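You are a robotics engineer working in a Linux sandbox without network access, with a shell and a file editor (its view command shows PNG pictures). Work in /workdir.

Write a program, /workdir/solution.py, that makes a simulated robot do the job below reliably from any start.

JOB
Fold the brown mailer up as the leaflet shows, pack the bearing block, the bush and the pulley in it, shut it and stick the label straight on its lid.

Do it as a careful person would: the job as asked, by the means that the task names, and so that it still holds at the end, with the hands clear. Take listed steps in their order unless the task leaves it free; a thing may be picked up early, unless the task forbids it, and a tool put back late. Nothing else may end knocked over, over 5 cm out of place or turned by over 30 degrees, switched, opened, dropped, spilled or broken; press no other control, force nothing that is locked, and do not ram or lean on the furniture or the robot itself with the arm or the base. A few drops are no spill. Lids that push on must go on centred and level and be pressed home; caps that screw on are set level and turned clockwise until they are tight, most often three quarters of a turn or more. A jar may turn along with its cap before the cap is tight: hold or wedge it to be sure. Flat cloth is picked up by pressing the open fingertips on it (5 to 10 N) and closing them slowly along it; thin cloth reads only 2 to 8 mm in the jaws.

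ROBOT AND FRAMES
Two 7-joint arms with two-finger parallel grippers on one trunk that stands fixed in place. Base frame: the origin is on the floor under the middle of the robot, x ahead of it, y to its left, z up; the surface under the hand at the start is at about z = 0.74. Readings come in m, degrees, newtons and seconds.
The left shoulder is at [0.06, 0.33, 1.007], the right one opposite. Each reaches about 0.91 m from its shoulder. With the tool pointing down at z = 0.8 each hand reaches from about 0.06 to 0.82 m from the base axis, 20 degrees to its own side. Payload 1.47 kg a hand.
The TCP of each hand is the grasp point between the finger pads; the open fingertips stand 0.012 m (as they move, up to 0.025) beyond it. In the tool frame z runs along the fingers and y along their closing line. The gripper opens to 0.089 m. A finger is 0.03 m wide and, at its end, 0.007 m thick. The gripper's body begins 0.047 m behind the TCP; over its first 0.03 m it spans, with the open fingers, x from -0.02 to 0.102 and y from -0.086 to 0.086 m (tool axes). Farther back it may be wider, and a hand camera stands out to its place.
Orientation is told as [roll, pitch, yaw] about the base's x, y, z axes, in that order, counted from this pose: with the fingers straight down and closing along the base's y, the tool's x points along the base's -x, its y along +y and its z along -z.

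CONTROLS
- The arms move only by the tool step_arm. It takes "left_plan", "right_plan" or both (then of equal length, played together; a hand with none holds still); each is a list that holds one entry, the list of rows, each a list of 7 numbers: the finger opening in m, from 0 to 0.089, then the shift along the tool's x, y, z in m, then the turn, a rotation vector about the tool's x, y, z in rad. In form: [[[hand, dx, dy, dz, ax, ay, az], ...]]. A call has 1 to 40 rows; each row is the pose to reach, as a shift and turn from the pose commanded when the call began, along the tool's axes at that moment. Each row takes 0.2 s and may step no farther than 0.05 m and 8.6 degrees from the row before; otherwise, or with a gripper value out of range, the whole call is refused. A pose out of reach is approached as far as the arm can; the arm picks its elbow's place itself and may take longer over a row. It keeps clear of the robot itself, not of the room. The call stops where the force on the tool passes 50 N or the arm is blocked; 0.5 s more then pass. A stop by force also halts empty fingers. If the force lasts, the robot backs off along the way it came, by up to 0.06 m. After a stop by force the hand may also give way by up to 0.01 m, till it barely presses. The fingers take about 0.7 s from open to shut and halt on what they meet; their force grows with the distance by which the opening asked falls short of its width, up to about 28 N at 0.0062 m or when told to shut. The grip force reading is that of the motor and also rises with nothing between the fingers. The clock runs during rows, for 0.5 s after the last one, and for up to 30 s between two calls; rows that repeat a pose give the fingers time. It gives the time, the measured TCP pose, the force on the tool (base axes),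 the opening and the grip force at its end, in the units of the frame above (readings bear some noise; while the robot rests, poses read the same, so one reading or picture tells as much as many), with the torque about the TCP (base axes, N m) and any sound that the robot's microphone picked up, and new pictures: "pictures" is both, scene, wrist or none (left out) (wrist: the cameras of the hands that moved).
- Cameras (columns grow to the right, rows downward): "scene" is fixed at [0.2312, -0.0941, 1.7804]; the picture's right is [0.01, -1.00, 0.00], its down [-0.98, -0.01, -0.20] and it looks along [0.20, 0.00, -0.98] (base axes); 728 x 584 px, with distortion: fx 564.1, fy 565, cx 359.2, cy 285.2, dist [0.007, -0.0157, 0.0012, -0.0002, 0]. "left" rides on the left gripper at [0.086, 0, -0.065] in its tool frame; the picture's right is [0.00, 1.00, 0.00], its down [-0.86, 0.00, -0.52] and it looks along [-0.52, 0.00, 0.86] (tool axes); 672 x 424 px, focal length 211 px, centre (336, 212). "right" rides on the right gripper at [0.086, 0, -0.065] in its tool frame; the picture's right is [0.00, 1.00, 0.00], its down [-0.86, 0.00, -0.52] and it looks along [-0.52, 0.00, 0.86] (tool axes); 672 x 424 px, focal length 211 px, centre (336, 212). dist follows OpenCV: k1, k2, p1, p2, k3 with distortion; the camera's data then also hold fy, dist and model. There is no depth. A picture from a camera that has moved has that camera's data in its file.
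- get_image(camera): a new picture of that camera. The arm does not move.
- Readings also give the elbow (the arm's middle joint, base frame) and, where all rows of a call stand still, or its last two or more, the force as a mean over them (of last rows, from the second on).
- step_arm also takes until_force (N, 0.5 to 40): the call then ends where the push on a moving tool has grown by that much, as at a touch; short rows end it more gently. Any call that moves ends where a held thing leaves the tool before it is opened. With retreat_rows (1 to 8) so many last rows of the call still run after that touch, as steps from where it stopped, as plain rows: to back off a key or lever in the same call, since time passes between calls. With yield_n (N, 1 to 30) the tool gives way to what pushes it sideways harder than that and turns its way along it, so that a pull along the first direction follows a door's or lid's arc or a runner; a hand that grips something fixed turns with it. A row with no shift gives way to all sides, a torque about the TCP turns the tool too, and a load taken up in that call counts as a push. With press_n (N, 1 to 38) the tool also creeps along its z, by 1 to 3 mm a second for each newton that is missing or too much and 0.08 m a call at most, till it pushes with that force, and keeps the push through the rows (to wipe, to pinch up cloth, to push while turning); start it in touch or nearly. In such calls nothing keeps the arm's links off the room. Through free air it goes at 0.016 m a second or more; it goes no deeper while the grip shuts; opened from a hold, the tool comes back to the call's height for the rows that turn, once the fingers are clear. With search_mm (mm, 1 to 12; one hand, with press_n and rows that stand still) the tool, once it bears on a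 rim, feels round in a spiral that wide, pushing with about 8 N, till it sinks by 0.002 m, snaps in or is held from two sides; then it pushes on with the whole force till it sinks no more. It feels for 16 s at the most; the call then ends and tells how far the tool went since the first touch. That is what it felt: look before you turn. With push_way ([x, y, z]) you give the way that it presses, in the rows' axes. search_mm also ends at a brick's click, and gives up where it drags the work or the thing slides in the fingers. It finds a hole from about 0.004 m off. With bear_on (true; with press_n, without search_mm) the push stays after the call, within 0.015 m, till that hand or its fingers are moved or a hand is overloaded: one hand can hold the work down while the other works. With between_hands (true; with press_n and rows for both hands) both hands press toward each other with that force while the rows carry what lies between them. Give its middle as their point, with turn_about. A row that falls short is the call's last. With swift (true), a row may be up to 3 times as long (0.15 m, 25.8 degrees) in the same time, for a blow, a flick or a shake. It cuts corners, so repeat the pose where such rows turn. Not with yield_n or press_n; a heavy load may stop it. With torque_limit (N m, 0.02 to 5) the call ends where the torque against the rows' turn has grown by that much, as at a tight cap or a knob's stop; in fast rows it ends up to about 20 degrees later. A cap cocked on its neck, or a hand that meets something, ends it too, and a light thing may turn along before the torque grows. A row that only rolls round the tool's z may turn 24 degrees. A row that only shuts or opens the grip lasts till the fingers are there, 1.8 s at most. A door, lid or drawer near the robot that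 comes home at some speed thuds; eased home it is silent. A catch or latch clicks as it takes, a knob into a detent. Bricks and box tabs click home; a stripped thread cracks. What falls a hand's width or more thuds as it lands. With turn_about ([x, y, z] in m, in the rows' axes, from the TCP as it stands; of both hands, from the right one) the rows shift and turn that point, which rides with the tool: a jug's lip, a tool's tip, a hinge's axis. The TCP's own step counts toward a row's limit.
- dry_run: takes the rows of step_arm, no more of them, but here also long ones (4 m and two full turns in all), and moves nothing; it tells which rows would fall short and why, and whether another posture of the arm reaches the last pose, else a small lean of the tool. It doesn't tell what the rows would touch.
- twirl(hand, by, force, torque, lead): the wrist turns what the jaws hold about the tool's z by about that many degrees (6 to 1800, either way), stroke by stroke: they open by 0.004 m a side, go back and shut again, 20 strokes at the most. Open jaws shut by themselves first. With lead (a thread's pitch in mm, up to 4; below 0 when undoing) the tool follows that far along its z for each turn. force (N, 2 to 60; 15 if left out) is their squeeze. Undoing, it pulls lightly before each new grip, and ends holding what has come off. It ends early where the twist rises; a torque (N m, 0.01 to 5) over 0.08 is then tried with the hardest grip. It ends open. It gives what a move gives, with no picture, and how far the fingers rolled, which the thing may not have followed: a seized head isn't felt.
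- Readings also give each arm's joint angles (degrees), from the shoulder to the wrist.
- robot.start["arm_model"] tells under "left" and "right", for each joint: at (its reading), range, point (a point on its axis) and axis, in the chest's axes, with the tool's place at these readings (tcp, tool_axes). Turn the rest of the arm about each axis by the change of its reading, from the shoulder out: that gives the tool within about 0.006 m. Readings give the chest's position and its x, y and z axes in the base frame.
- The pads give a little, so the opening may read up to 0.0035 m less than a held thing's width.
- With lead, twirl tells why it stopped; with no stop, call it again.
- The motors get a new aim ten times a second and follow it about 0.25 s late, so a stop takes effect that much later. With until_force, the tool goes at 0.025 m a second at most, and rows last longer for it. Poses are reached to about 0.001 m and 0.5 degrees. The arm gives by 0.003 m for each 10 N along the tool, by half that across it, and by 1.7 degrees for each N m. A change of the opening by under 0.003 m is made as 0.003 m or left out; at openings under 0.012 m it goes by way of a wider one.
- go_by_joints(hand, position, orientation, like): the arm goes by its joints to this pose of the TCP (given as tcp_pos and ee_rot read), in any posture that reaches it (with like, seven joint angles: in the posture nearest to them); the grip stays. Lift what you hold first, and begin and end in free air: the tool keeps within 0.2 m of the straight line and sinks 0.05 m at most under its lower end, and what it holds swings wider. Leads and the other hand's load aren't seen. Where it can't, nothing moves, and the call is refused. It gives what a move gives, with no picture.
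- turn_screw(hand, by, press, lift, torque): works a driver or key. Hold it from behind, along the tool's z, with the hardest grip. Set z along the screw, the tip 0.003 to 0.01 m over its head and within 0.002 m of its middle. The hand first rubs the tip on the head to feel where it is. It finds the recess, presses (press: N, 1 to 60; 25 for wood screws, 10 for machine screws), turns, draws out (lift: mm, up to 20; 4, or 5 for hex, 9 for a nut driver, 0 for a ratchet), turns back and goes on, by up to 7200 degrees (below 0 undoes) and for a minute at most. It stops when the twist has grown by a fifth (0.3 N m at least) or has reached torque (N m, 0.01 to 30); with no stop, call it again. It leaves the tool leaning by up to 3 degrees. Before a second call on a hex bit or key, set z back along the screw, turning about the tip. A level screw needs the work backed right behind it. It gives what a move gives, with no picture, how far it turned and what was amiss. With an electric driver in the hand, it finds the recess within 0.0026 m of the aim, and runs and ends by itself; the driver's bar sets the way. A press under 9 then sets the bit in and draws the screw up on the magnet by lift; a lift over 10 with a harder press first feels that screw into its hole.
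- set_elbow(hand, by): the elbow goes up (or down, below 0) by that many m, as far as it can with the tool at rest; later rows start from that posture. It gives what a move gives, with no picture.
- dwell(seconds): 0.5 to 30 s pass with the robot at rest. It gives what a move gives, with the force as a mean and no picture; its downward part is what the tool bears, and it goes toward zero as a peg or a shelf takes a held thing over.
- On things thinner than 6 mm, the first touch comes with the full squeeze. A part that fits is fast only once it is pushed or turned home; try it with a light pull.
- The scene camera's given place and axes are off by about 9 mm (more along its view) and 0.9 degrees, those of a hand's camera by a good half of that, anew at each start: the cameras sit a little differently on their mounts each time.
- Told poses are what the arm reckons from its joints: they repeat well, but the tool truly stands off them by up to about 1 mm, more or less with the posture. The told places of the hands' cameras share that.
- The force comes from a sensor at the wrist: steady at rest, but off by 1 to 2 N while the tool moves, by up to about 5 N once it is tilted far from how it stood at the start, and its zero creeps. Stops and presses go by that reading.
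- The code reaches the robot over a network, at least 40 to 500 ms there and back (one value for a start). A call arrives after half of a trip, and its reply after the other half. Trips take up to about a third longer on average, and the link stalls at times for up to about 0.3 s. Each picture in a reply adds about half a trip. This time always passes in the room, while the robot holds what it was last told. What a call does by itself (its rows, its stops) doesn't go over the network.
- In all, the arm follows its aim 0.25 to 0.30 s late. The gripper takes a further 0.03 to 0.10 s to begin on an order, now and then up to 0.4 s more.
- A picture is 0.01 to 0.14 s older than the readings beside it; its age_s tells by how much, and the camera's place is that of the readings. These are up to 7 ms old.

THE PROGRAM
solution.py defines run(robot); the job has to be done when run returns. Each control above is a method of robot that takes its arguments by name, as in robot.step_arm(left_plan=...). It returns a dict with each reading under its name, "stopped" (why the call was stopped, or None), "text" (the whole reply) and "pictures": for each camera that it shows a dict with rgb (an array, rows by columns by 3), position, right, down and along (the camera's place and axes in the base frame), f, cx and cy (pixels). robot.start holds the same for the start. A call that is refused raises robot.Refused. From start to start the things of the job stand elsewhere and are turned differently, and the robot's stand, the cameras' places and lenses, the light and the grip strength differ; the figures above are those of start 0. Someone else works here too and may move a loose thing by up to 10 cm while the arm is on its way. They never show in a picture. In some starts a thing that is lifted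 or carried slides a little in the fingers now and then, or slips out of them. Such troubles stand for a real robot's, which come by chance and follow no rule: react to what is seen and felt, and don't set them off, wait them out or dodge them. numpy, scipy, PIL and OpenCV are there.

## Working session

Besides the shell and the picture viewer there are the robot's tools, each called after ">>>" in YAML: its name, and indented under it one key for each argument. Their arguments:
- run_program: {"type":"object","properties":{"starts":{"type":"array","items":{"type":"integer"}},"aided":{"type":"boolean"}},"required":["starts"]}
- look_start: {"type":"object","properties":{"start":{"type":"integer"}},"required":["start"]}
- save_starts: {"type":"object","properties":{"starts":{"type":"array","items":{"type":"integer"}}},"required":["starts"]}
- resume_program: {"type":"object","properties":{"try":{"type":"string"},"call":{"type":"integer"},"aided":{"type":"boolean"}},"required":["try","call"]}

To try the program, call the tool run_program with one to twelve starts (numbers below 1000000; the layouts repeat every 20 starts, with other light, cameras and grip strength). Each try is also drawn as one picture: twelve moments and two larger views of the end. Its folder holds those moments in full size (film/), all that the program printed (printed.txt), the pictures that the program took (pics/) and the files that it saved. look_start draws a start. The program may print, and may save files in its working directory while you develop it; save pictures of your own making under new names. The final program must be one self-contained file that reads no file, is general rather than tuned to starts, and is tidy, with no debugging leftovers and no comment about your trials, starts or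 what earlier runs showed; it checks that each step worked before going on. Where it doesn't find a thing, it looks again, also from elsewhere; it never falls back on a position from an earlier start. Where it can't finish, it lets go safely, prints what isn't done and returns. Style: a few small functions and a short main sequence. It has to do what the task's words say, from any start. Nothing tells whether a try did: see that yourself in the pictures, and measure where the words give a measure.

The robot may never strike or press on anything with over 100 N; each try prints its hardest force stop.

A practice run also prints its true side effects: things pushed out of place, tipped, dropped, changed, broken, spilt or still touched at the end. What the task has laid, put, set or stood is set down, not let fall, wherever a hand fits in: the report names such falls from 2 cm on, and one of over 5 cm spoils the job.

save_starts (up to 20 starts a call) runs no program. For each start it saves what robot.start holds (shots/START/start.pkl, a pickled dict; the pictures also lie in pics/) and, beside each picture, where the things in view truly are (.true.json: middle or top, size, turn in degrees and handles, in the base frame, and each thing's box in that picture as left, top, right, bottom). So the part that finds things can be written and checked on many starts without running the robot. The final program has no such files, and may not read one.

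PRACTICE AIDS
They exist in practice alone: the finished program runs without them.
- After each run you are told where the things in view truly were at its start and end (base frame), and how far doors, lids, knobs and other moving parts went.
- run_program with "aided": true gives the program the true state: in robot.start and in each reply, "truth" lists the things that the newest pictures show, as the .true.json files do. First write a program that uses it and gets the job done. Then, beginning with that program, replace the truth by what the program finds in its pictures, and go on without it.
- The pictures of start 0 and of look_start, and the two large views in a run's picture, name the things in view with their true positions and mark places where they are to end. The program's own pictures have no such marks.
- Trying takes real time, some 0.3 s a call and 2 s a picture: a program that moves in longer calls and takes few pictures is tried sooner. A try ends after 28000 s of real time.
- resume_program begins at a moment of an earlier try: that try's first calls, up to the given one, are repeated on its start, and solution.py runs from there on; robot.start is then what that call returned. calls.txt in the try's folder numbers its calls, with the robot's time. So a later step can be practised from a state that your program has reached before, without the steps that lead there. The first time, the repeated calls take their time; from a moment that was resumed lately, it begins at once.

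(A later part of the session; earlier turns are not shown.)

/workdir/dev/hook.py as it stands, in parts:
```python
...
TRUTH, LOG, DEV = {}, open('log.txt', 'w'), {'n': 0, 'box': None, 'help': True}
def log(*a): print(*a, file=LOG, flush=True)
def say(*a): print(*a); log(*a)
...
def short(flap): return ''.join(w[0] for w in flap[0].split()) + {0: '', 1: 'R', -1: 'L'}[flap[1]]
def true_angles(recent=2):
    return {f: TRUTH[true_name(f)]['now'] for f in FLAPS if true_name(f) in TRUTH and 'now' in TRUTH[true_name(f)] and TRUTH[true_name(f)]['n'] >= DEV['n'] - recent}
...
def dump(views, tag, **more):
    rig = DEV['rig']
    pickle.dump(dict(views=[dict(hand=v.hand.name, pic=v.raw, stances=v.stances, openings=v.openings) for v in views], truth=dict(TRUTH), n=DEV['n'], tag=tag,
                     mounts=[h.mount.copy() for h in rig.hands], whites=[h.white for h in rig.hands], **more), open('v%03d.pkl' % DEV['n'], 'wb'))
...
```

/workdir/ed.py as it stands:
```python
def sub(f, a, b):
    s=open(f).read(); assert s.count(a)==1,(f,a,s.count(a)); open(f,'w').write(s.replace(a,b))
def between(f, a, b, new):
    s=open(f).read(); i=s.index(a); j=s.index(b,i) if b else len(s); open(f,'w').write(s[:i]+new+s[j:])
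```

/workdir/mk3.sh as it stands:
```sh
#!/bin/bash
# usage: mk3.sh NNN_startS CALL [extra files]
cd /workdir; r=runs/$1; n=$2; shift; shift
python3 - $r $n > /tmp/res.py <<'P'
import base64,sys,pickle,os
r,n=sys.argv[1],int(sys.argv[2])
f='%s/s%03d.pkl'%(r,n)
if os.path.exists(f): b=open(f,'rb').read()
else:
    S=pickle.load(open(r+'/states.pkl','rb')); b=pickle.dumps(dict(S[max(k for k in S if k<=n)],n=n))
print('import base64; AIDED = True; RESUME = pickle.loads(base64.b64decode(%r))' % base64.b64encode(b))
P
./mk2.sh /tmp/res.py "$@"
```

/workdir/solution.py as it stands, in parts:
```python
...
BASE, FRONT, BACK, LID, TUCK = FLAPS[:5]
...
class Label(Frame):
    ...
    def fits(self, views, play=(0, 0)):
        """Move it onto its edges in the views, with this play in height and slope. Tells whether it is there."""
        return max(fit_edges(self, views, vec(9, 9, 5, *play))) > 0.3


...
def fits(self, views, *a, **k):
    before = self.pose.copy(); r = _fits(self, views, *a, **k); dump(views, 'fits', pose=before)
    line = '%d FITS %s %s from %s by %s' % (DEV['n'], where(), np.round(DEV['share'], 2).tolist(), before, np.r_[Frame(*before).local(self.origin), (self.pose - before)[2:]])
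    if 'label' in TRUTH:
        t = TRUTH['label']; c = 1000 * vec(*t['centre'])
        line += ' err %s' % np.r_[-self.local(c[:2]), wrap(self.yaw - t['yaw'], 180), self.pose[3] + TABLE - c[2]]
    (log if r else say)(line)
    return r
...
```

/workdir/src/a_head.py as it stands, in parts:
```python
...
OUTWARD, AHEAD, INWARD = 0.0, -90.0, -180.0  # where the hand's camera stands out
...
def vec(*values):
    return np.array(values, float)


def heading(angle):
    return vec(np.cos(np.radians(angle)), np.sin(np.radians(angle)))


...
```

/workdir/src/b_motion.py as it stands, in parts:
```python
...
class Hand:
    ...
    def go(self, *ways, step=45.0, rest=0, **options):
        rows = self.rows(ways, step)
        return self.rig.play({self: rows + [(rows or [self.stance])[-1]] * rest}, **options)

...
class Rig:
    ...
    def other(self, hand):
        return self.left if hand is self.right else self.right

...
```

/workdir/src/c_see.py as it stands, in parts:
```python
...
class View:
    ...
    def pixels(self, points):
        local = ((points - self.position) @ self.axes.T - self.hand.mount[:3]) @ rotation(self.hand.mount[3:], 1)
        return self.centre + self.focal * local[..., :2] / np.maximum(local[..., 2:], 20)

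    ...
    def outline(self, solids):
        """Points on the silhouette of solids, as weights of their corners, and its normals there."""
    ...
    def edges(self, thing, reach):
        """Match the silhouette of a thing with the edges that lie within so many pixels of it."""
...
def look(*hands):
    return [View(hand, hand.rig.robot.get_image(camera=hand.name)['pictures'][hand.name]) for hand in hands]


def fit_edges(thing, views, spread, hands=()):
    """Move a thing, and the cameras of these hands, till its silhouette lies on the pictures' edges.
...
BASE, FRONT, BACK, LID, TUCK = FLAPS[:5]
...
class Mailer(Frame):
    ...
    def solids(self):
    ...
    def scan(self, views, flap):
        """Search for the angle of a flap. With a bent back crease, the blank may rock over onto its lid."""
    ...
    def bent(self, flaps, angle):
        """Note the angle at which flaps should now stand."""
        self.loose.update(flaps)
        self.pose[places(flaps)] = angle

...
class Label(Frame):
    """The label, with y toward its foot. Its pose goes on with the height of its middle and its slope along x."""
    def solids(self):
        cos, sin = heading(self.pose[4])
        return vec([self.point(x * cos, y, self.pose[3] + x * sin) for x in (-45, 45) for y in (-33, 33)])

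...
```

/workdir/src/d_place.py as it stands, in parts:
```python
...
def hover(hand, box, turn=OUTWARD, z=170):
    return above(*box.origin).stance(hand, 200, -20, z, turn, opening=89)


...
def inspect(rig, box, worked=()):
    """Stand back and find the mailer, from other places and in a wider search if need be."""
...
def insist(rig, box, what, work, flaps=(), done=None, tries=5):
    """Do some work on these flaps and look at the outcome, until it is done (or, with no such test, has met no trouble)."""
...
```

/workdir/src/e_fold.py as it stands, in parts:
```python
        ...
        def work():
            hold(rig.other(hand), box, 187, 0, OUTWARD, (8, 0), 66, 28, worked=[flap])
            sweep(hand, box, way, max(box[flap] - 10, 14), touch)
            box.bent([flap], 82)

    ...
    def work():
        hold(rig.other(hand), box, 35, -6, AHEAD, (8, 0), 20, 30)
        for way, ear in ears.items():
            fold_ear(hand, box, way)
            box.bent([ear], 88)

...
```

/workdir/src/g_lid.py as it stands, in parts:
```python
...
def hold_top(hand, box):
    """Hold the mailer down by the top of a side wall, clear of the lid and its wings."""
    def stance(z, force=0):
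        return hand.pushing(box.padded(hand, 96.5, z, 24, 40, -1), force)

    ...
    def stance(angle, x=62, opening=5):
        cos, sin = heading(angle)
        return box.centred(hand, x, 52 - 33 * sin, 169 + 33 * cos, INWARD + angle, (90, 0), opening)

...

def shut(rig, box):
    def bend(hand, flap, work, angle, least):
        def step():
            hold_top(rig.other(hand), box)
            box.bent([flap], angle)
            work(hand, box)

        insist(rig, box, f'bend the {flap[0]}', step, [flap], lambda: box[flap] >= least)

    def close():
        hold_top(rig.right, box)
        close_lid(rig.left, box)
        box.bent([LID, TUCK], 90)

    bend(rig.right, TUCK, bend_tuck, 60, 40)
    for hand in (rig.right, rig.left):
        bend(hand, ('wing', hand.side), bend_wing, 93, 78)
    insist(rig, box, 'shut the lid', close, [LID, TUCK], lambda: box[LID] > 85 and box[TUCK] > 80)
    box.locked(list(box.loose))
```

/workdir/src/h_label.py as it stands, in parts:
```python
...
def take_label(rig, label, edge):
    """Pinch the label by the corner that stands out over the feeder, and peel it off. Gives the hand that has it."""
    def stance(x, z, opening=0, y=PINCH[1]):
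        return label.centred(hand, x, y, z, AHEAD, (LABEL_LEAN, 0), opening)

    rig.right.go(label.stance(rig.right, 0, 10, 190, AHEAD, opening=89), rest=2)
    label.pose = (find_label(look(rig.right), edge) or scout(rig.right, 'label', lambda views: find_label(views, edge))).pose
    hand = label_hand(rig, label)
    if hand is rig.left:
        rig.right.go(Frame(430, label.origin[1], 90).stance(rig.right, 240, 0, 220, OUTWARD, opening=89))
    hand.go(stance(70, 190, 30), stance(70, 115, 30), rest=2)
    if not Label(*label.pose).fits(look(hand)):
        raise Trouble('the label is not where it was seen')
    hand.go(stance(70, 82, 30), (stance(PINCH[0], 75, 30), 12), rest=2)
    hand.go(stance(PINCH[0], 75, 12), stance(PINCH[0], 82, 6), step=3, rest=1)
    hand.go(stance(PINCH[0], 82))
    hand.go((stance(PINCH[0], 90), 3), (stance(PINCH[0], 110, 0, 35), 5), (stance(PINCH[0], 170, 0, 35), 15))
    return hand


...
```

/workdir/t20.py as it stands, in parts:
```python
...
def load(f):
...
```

View /workdir/pics/a.png

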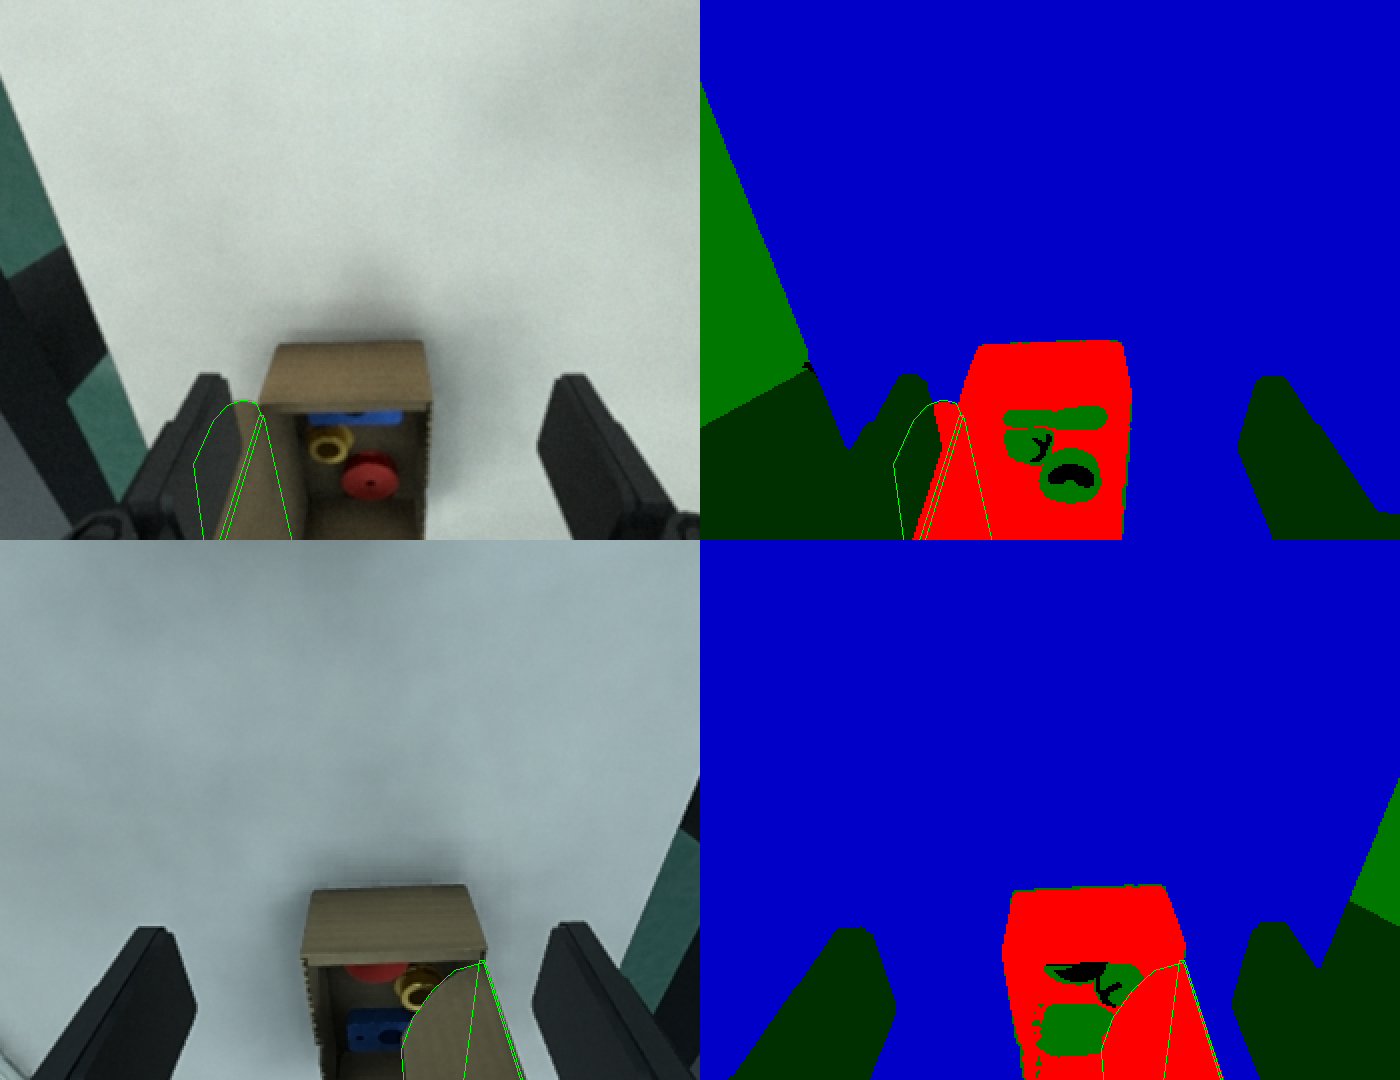

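```bash
cd /workdir && python3 - <<'E'
from ed import *
between('src/g_lid.py', "def shut(rig, box):", "    def close():", '''def angle_on_lid(hand, box, flap):
    """See the tuck or a wing from before the lid, where it stands out unless it is bent far enough."""
    hand.go(hover(hand, box, AHEAD, 225), box.stance(hand, 90, -40, 225, AHEAD, opening=89), rest=2)
    box.scan(look(hand), flap)
    hand.go(hover(hand, box, AHEAD, 225), hover(hand, box))
    return box[flap]


def shut(rig, box):
    def bend(hand, flap, work, angle, least):
        def step():
            hold_top(rig.other(hand), box)
            box.bent([flap], angle)
            work(hand, box)

        insist(rig, box, f'bend the {flap[0]}', step, [], lambda: angle_on_lid(hand, box, flap) >= least)

''')
sub('src/g_lid.py', "bend_tuck, 60, 40)", "bend_tuck, 60, 35)")
sub('src/g_lid.py', "bend_wing, 93, 78)", "bend_wing, 93, 68)")
E
sed -n '/^def angle_on_lid/,$p' src/g_lid.py | tail -22
cat > dev/x205.py <<'E'
def experiment(rig, box, parts, label, edge):
    def est(hand, flap, prior):
        keep = box[flap]; box.bent([flap], prior); a = angle_on_lid(hand, box, flap)
        say(short(flap), 'est %.0f' % a, 'true %.0f' % true_angles(9).get(flap, -99), 'call', DEV['n'])
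    inspect(rig, box)
    est(rig.right, TUCK, 60)
    for hand in rig.hands: est(hand, ('wing', hand.side), 93)
    DEV['k'] += 1
    shut(rig, box)
_aol = angle_on_lid
def angle_on_lid(hand, box, flap):
    a = _aol(hand, box, flap); say('  check', short(flap), a, '%.0f' % true_angles(9).get(flap, -99)); return a
E
python3 - <<'E'
import glob,re,collections
S=collections.defaultdict(list)
for f in sorted(glob.glob('/workdir/runs/1[123]*_start*/log.txt')):
    what=None
    for l in open(f):
        if l.startswith('====='): what=' '.join(l.split()[1:-1])
        if 'LOOK inspect' in l and what:
            for k,e,t in re.findall(r'(\w+)=(-?\d+)/(-?\d+)',l):
                if (what,k[:2]) in {('stand the back wall','bw'),('stand the front wall','fw'),('fold the ears in','fe'),('fold the ears in','be'),('lock a side wall','ow'),('shut the lid','l'),('shut the lid','t'),('bend the tuck','t')}:
                    S[what,k].append((int(e),int(t),f.split('/')[3]))
for k,v in S.items():
    v.sort(); print(k,len(v),[(a,b) for a,b,c in v[:9]],v[-1][:2])
E
./mk3.sh 131_start57 289 dev/x205.py
```

```text
    return box[flap]


def shut(rig, box):
    def bend(hand, flap, work, angle, least):
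        def step():
            hold_top(rig.other(hand), box)
            box.bent([flap], angle)
            work(hand, box)

        insist(rig, box, f'bend the {flap[0]}', step, [], lambda: angle_on_lid(hand, box, flap) >= least)

    def close():
        hold_top(rig.right, box)
        close_lid(rig.left, box)
        box.bent([LID, TUCK], 90)

    bend(rig.right, TUCK, bend_tuck, 60, 35)
    for hand in (rig.right, rig.left):
        bend(hand, ('wing', hand.side), bend_wing, 93, 68)
    insist(rig, box, 'shut the lid', close, [LID, TUCK], lambda: box[LID] > 85 and box[TUCK] > 80)
    box.locked(list(box.loose))
('lock a side wall', 'owL') 21 [(51, 51), (52, 51), (52, 52), (88, 90), (88, 90), (89, 90), (89, 90), (89, 90), (89, 90)] (90, 90)
('lock a side wall', 'owR') 18 [(88, 90), (88, 90), (89, 90), (89, 90), (89, 90), (89, 90), (89, 90), (89, 90), (89, 90)] (90, 90)
('stand the back wall', 'bw') 27 [(23, 24), (23, 24), (24, 24), (24, 24), (24, 24), (24, 25), (24, 25), (25, 24), (66, -99)] (94, 92)
('stand the front wall', 'fw') 18 [(83, 81), (84, 81), (84, 83), (84, 83), (84, 83), (84, 83), (84, 84), (84, 85), (84, 85)] (85, 86)
('fold the ears in', 'feL') 42 [(79, 83), (79, 84), (80, 84), (81, 83), (81, 84), (81, 85), (81, 86), (82, 84), (82, 85)] (88, -1)
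('fold the ears in', 'beL') 42 [(0, -99), (0, -99), (0, -99), (0, -99), (0, -99), (0, -99), (8, -99), (84, 86), (84, 87)] (88, 87)
('fold the ears in', 'beR') 29 [(0, -11), (0, -11), (0, -11), (0, -10), (0, -9), (0, -9), (0, -8), (0, -8), (0, -8)] (91, 86)
('fold the ears in', 'feR') 17 [(80, 89), (81, 87), (83, -99), (83, 85), (83, 85), (83, 85), (83, 88), (85, 85), (85, 85)] (90, 86)
('bend the tuck', 't') 17 [(60, -99), (60, -99), (60, -99), (60, -99), (60, -99), (60, -99), (60, -99), (60, -99), (60, -99)] (60, 61)
('shut the lid', 'l') 21 [(48, -99), (50, -99), (52, -99), (53, -99), (53, -99), (85, -99), (85, -99), (85, -99), (85, 90)] (87, -99)
('shut the lid', 't') 21 [(47, 47), (48, 47), (48, 48), (48, 48), (49, 48), (84, -99), (85, -99), (86, -99), (86, -99)] (91, -99)
ok
20:40:50
```

>>> resume_program:
  try: "131_start57"
  call: 289
  aided: true

```text
start 57: the program ran to its end; ended at 740 s after 66 calls; force stops 0; side effects: none; picture: runs/132_start57/film.png
truly, at the start (base frame, m): brown mailer middle [0.473, 0.022, 0.741], turned -85.0 degrees; bearing block middle [0.496, 0.302, 0.748], turned 92.0 degrees; brown mailer inside top [0.477, 0.022, 0.743], turned -85.0 degrees; bush middle [0.608, 0.188, 0.748], turned 167.0 degrees; pulley middle [0.346, 0.29, 0.748], turned -176.0 degrees; label middle [0.515, -0.321, 0.815], turned -123.0 degrees; brown mailer right outer wall middle [0.483, -0.107, 0.741], turned to -0.0 degrees (shut 90.0, open 0.0); brown mailer right front ear middle [0.398, -0.103, 0.741], turned to -0.0 degrees (shut 90.0, open 0.0); brown mailer right wall top middle [0.486, -0.142, 0.741], turned to 0.0 degrees (shut 90.0, open 0.0); brown mailer left inner wall middle [0.457, 0.221, 0.741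], turned to 0.0 degrees (shut 90.0, open 0.0); brown mailer left wall top middle [0.46, 0.186, 0.741], turned to 0.0 degrees (shut 90.0, open 0.0); brown mailer front wall middle [0.388, 0.015, 0.741], turned to 0.0 degrees (shut 90.0, open 0.0); brown mailer left outer wall middle [0.463, 0.152, 0.741], turned to -0.0 degrees (shut 90.0, open 0.0); brown mailer right back ear middle [0.566, -0.09, 0.741], turned to 0.0 degrees (shut 90.0, open 0.0); brown mailer right inner wall middle [0.489, -0.176, 0.741], turned to 0.0 degrees (shut 90.0, open 0.0); brown mailer left front ear middle [0.38, 0.134, 0.741], turned to -0.0 degrees (shut 90.0, open 0.0)
truly, at the end (base frame, m): label middle [0.515, -0.321, 0.815], turned -123.0 degrees; brown mailer left wall top middle [0.469, -0.031, 0.805], turned to 85.8 degrees (shut 90.0, open 0.0); brown mailer right wall top middle [0.462, 0.159, 0.805], turned to 85.3 degrees (shut 90.0, open 0.0); brown mailer left outer wall middle [0.469, -0.035, 0.773], turned to 89.6 degrees (shut 90.0, open 0.0); brown mailer right outer wall middle [0.462, 0.162, 0.773], turned to 89.6 degrees (shut 90.0, open 0.0); brown mailer left lid wing middle [0.468, -0.023, 0.78], turned to 91.1 degrees (shut 90.0, open 0.0); brown mailer right lid wing middle [0.462, 0.15, 0.78], turned to 91.4 degrees (shut 90.0, open 0.0); brown mailer left inner wall middle [0.469, -0.028, 0.774], turned to 93.5 degrees (shut 90.0, open 0.0); brown mailer right inner wall middle [0.462, 0.155, 0.774], turned to 94.0 degrees (shut 90.0, open 0.0); brown mailer lid middle [0.465, 0.064, 0.804], turned to 89.8 degrees (shut 90.0, open 0.0); brown mailer front wall middle [0.52, 0.066, 0.773], turned to 89.1 degrees (shut 90.0, open 0.0); brown mailer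 back wall middle [0.412, 0.062, 0.773], turned to 91.2 degrees (shut 90.0, open 0.0); label feeder middle [0.557, -0.348, 0.777], turned -123.0 degrees
truly, parts that move: brown mailer right outer wall turns from 90 (shut) to 0 (open) degrees: -0 at the start, -0.1 to 90.4 on the way, 89.6 at the end; brown mailer right front ear turns from 90 (shut) to 0 (open) degrees: -0 at the start, -1.1 to 159.3 on the way, 89.5 at the end; brown mailer right wall top turns from 90 (shut) to 0 (open) degrees: 0 at the start, -0.5 to 87.3 on the way, 85.3 at the end; brown mailer left inner wall turns from 90 (shut) to 0 (open) degrees: 0 at the start, 0 to 134.5 on the way, 93.5 at the end; brown mailer left wall top turns from 90 (shut) to 0 (open) degrees: 0 at the start, -0.6 to 87.4 on the way, 85.8 at the end; brown mailer front wall turns from 90 (shut) to 0 (open) degrees: 0 at the start, 0 to 139.7 on the way, 89.1 at the end; brown mailer left outer wall turns from 90 (shut) to 0 (open) degrees: -0 at the start, -0.2 to 90.4 on the way, 89.6 at the end; brown mailer right back ear turns from 90 (shut) to 0 (open) degrees: 0 at the start, -17.9 to 164.5 on the way, 89.5 at the end
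  check t 0.0 -0
t est 0 true -0 call 295
  check wL 0.0 0
wL est 0 true 0 call 298
  check wR 0.0 -1
wR est 0 true -1 call 301
  check t 64.0 61
  check wR 92.0 91
  check wL 92.0 91
steps thetuck@301 thewing@314 thewing@327 thelid@341 end@355
label [-386.3  -37.4] yaw -35 [0.815, 0.816]
```

```bash
cd /workdir && python3 - <<'E'
from ed import *
sub('src/g_lid.py', "box[LID] > 85 and box[TUCK] > 80", "box[LID] > 79 and box[TUCK] > 70")
E
python3 - <<'E'
import glob,re,collections
# margins of the other visual tests in recent hooked runs
L=collections.defaultdict(list)
for f in sorted(glob.glob('/workdir/runs/12[23]_start*/log.txt')+glob.glob('/workdir/runs/13*_start*/log.txt')):
    for l in open(f):
        m=re.match(r'\d+ (?:t=\d+ )?(FITS|LOOK) (\S+) \[(.*?)\]',l)
        if m: L[m.group(1),m.group(2)].append(max(map(float,m.group(3).split(','))))
for k,v in L.items(): print(k,len(v),sorted(v)[:5])
E
cat src/*.py > solution.py && python3 -m py_compile solution.py && cp solution.py old/final_v3.py
```

```text
('FITS', 'fits<find_label') 26 [0.48, 0.49, 0.49, 0.5, 0.51]
('LOOK', 'inspect<prepare') 39 [0.69, 0.72, 0.73, 0.75, 0.75]
('LOOK', 'confirm<slide') 29 [0.5, 0.53, 0.57, 0.59, 0.63]
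('LOOK', 'confirm<hold') 97 [0.28, 0.51, 0.53, 0.59, 0.62]
('LOOK', 'inspect<stand_walls') 16 [0.44, 0.5, 0.53, 0.55, 0.56]
('LOOK', 'inspect<stand') 29 [0.7, 0.71, 0.71, 0.72, 0.72]
('LOOK', 'inspect<fold_ears') 26 [0.82, 0.83, 0.85, 0.85, 0.85]
('LOOK', 'confirm<draw_walls') 13 [0.83, 0.84, 0.84, 0.86, 0.87]
('LOOK', 'inspect<close_side') 26 [0.74, 0.76, 0.81, 0.83, 0.85]
('LOOK', 'confirm<hold_wall') 13 [0.64, 0.75, 0.79, 0.83, 0.87]
('LOOK', 'pack_part<pack') 40 [0.44, 0.59, 0.6, 0.6, 0.61]
('LOOK', 'inspect<pack_part') 40 [0.66, 0.69, 0.7, 0.7, 0.7]
('LOOK', 'confirm<hold_top') 60 [0.6, 0.61, 0.63, 0.64, 0.65]
('LOOK', 'inspect<bend') 46 [0.65, 0.68, 0.69, 0.72, 0.74]
('LOOK', 'inspect<shut') 14 [0.77, 0.82, 0.83, 0.85, 0.87]
('FITS', 'fits<take_label') 12 [0.39, 0.4, 0.41, 0.41, 0.46]
('LOOK', 'aim_label<lay_label') 12 [0.42, 0.48, 0.51, 0.52, 0.52]
('FITS', 'fits<aim_label') 12 [0.54, 0.54, 0.54, 0.56, 0.57]
('LOOK', 'inspect<stick_label') 24 [0.66, 0.77, 0.8, 0.84, 0.85]
('FITS', 'fits<laid_label') 36 [0.83, 0.83, 0.84, 0.84, 0.85]
('LOOK', 'confirm<press_label') 12 [0.71, 0.8, 0.84, 0.86, 0.86]
('LOOK', 'confirm<drag') 2 [0.73, 0.91]
('LOOK', 'inspect<experiment') 1 [0.79]
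```

```bash
cd /workdir && cat > t21.py <<'E'
from t20 import *
import random
random.seed(1)
for tag in ('take_label','find_label','aim_label','laid_label'):
    pos,neg=[],[]
    for r in sorted(glob.glob('runs/1[12]*_start*')):
        try: lines=[l for l in open(r+'/log.txt') if 'FITS fits<'+tag in l]
        except OSError: continue
        for l in lines[:1]:
            f='%s/v%03d.pkl'%(r,int(l.split()[0]))
            d=pickle.load(open(f,'rb'))
            if d['tag']!='fits': continue
            p=d['pose'].copy(); d['pose']=np.zeros(20); pickle.dump(d,open('/tmp/d.pkl','wb'))
            _,views,_=load('/tmp/d.pkl')
            play=(2,8) if tag=='aim_label' else (0,0)
            pos.append(max(fit_edges(Label(*p),views,vec(9,9,5,*play))))
            for k in range(3):
                q=p.copy(); q[:2]+=random.uniform(20,90)*heading(random.uniform(0,360))
                neg.append(max(fit_edges(Label(*q),views,vec(9,9,5,*play))))
    print(tag,len(pos),np.sort(pos)[:8].round(2),'neg',np.sort(neg)[::-1][:12].round(2))
E
python3 t21.py
```

```text
take_label 16 [0.39 0.4  0.41 0.41 0.46 0.48 0.49 0.51] neg [0.38 0.36 0.3  0.26 0.25 0.23 0.22 0.22 0.18 0.15 0.15 0.11]
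find_label 0 [] neg []
aim_label 16 [0.49 0.53 0.54 0.54 0.54 0.56 0.56 0.57] neg [0.34 0.31 0.29 0.29 0.28 0.19 0.15 0.12 0.12 0.12 0.11 0.1 ]
laid_label 16 [0.82 0.83 0.84 0.84 0.88 0.88 0.88 0.88] neg [0.94 0.91 0.42 0.39 0.38 0.38 0.36 0.35 0.35 0.35 0.32 0.32]
```

```bash
cd /workdir && cat > t22.py <<'E'
from t20 import *
out=[];R=[]
for r in sorted(glob.glob('runs/1[12]*_start*')):
    try: lines=[l for l in open(r+'/log.txt') if 'FITS fits<take_label' in l]
    except OSError: continue
    for l in lines[:1]:
        d=pickle.load(open('%s/v%03d.pkl'%(r,int(l.split()[0])),'rb'))
        p=d['pose'].copy(); d['pose']=np.zeros(20); pickle.dump(d,open('/tmp/d.pkl','wb'))
        _,views,_=load('/tmp/d.pkl'); v=views[0]
        s2=fit_edges(Label(*p),views,vec(9,9,5,2,3))[0]
        lab=Label(*p); s=fit_edges(lab,views,vec(9,9,5,0,0))[0]
        im=v.rgb[...,::-1].copy()
        w,n=v.outline(lab.solids()); pts=w@v.pixels(lab.solids()).reshape(-1,2)
        for q in pts: cv2.circle(im,tuple(np.int32(q)),1,(0,0,255),-1)
        for q in v.edges(lab,2.5)[2]: cv2.circle(im,tuple(np.int32(q)),1,(0,255,0),-1)
        R.append((s,s2,r,im[80:380,186:486]))
R.sort(key=lambda x:x[0]); print([(round(a,2),round(b,2),c[5:]) for a,b,c,_ in R])
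cv2.imwrite('pics/a.png',np.hstack([x[3] for x in R[:4]]))
E
python3 t22.py
```

```text
[(np.float64(0.39), np.float64(0.42), '123_start38'), (np.float64(0.4), np.float64(0.77), '123_start35'), (np.float64(0.41), np.float64(0.46), '123_start28'), (np.float64(0.41), np.float64(0.53), '123_start39'), (np.float64(0.46), np.float64(0.84), '123_start32'), (np.float64(0.48), np.float64(0.53), '122_start31'), (np.float64(0.49), np.float64(0.52), '115_start25'), (np.float64(0.51), np.float64(0.51), '123_start24'), (np.float64(0.51), np.float64(0.47), '115_start27'), (np.float64(0.51), np.float64(0.92), '122_start33'), (np.float64(0.52), np.float64(0.53), '122_start21'), (np.float64(0.52), np.float64(0.52), '122_start22'), (np.float64(0.53), np.float64(0.57), '115_start30'), (np.float64(0.73), np.float64(0.89), '122_start29'), (np.float64(0.75), np.float64(0.88), '114_start29'), (np.float64(0.87), np.float64(0.89), '123_start34')]
```

View /workdir/pics/a.png

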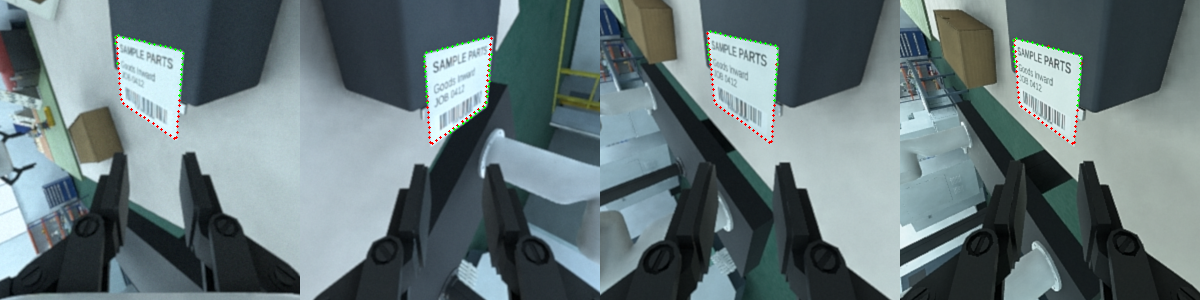

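```bash
cd /workdir && python3 - <<'E'
from ed import *
sub('src/h_label.py', "if not Label(*label.pose).fits(look(hand)):", "if not Label(*label.pose).fits(look(hand), (2, 3)):")
E
cat src/*.py > solution.py && python3 -m py_compile solution.py && cp solution.py old/final_v3.py && mkdir -p old/src7 && cp src/*.py old/src7
```

```text
(no output)
```

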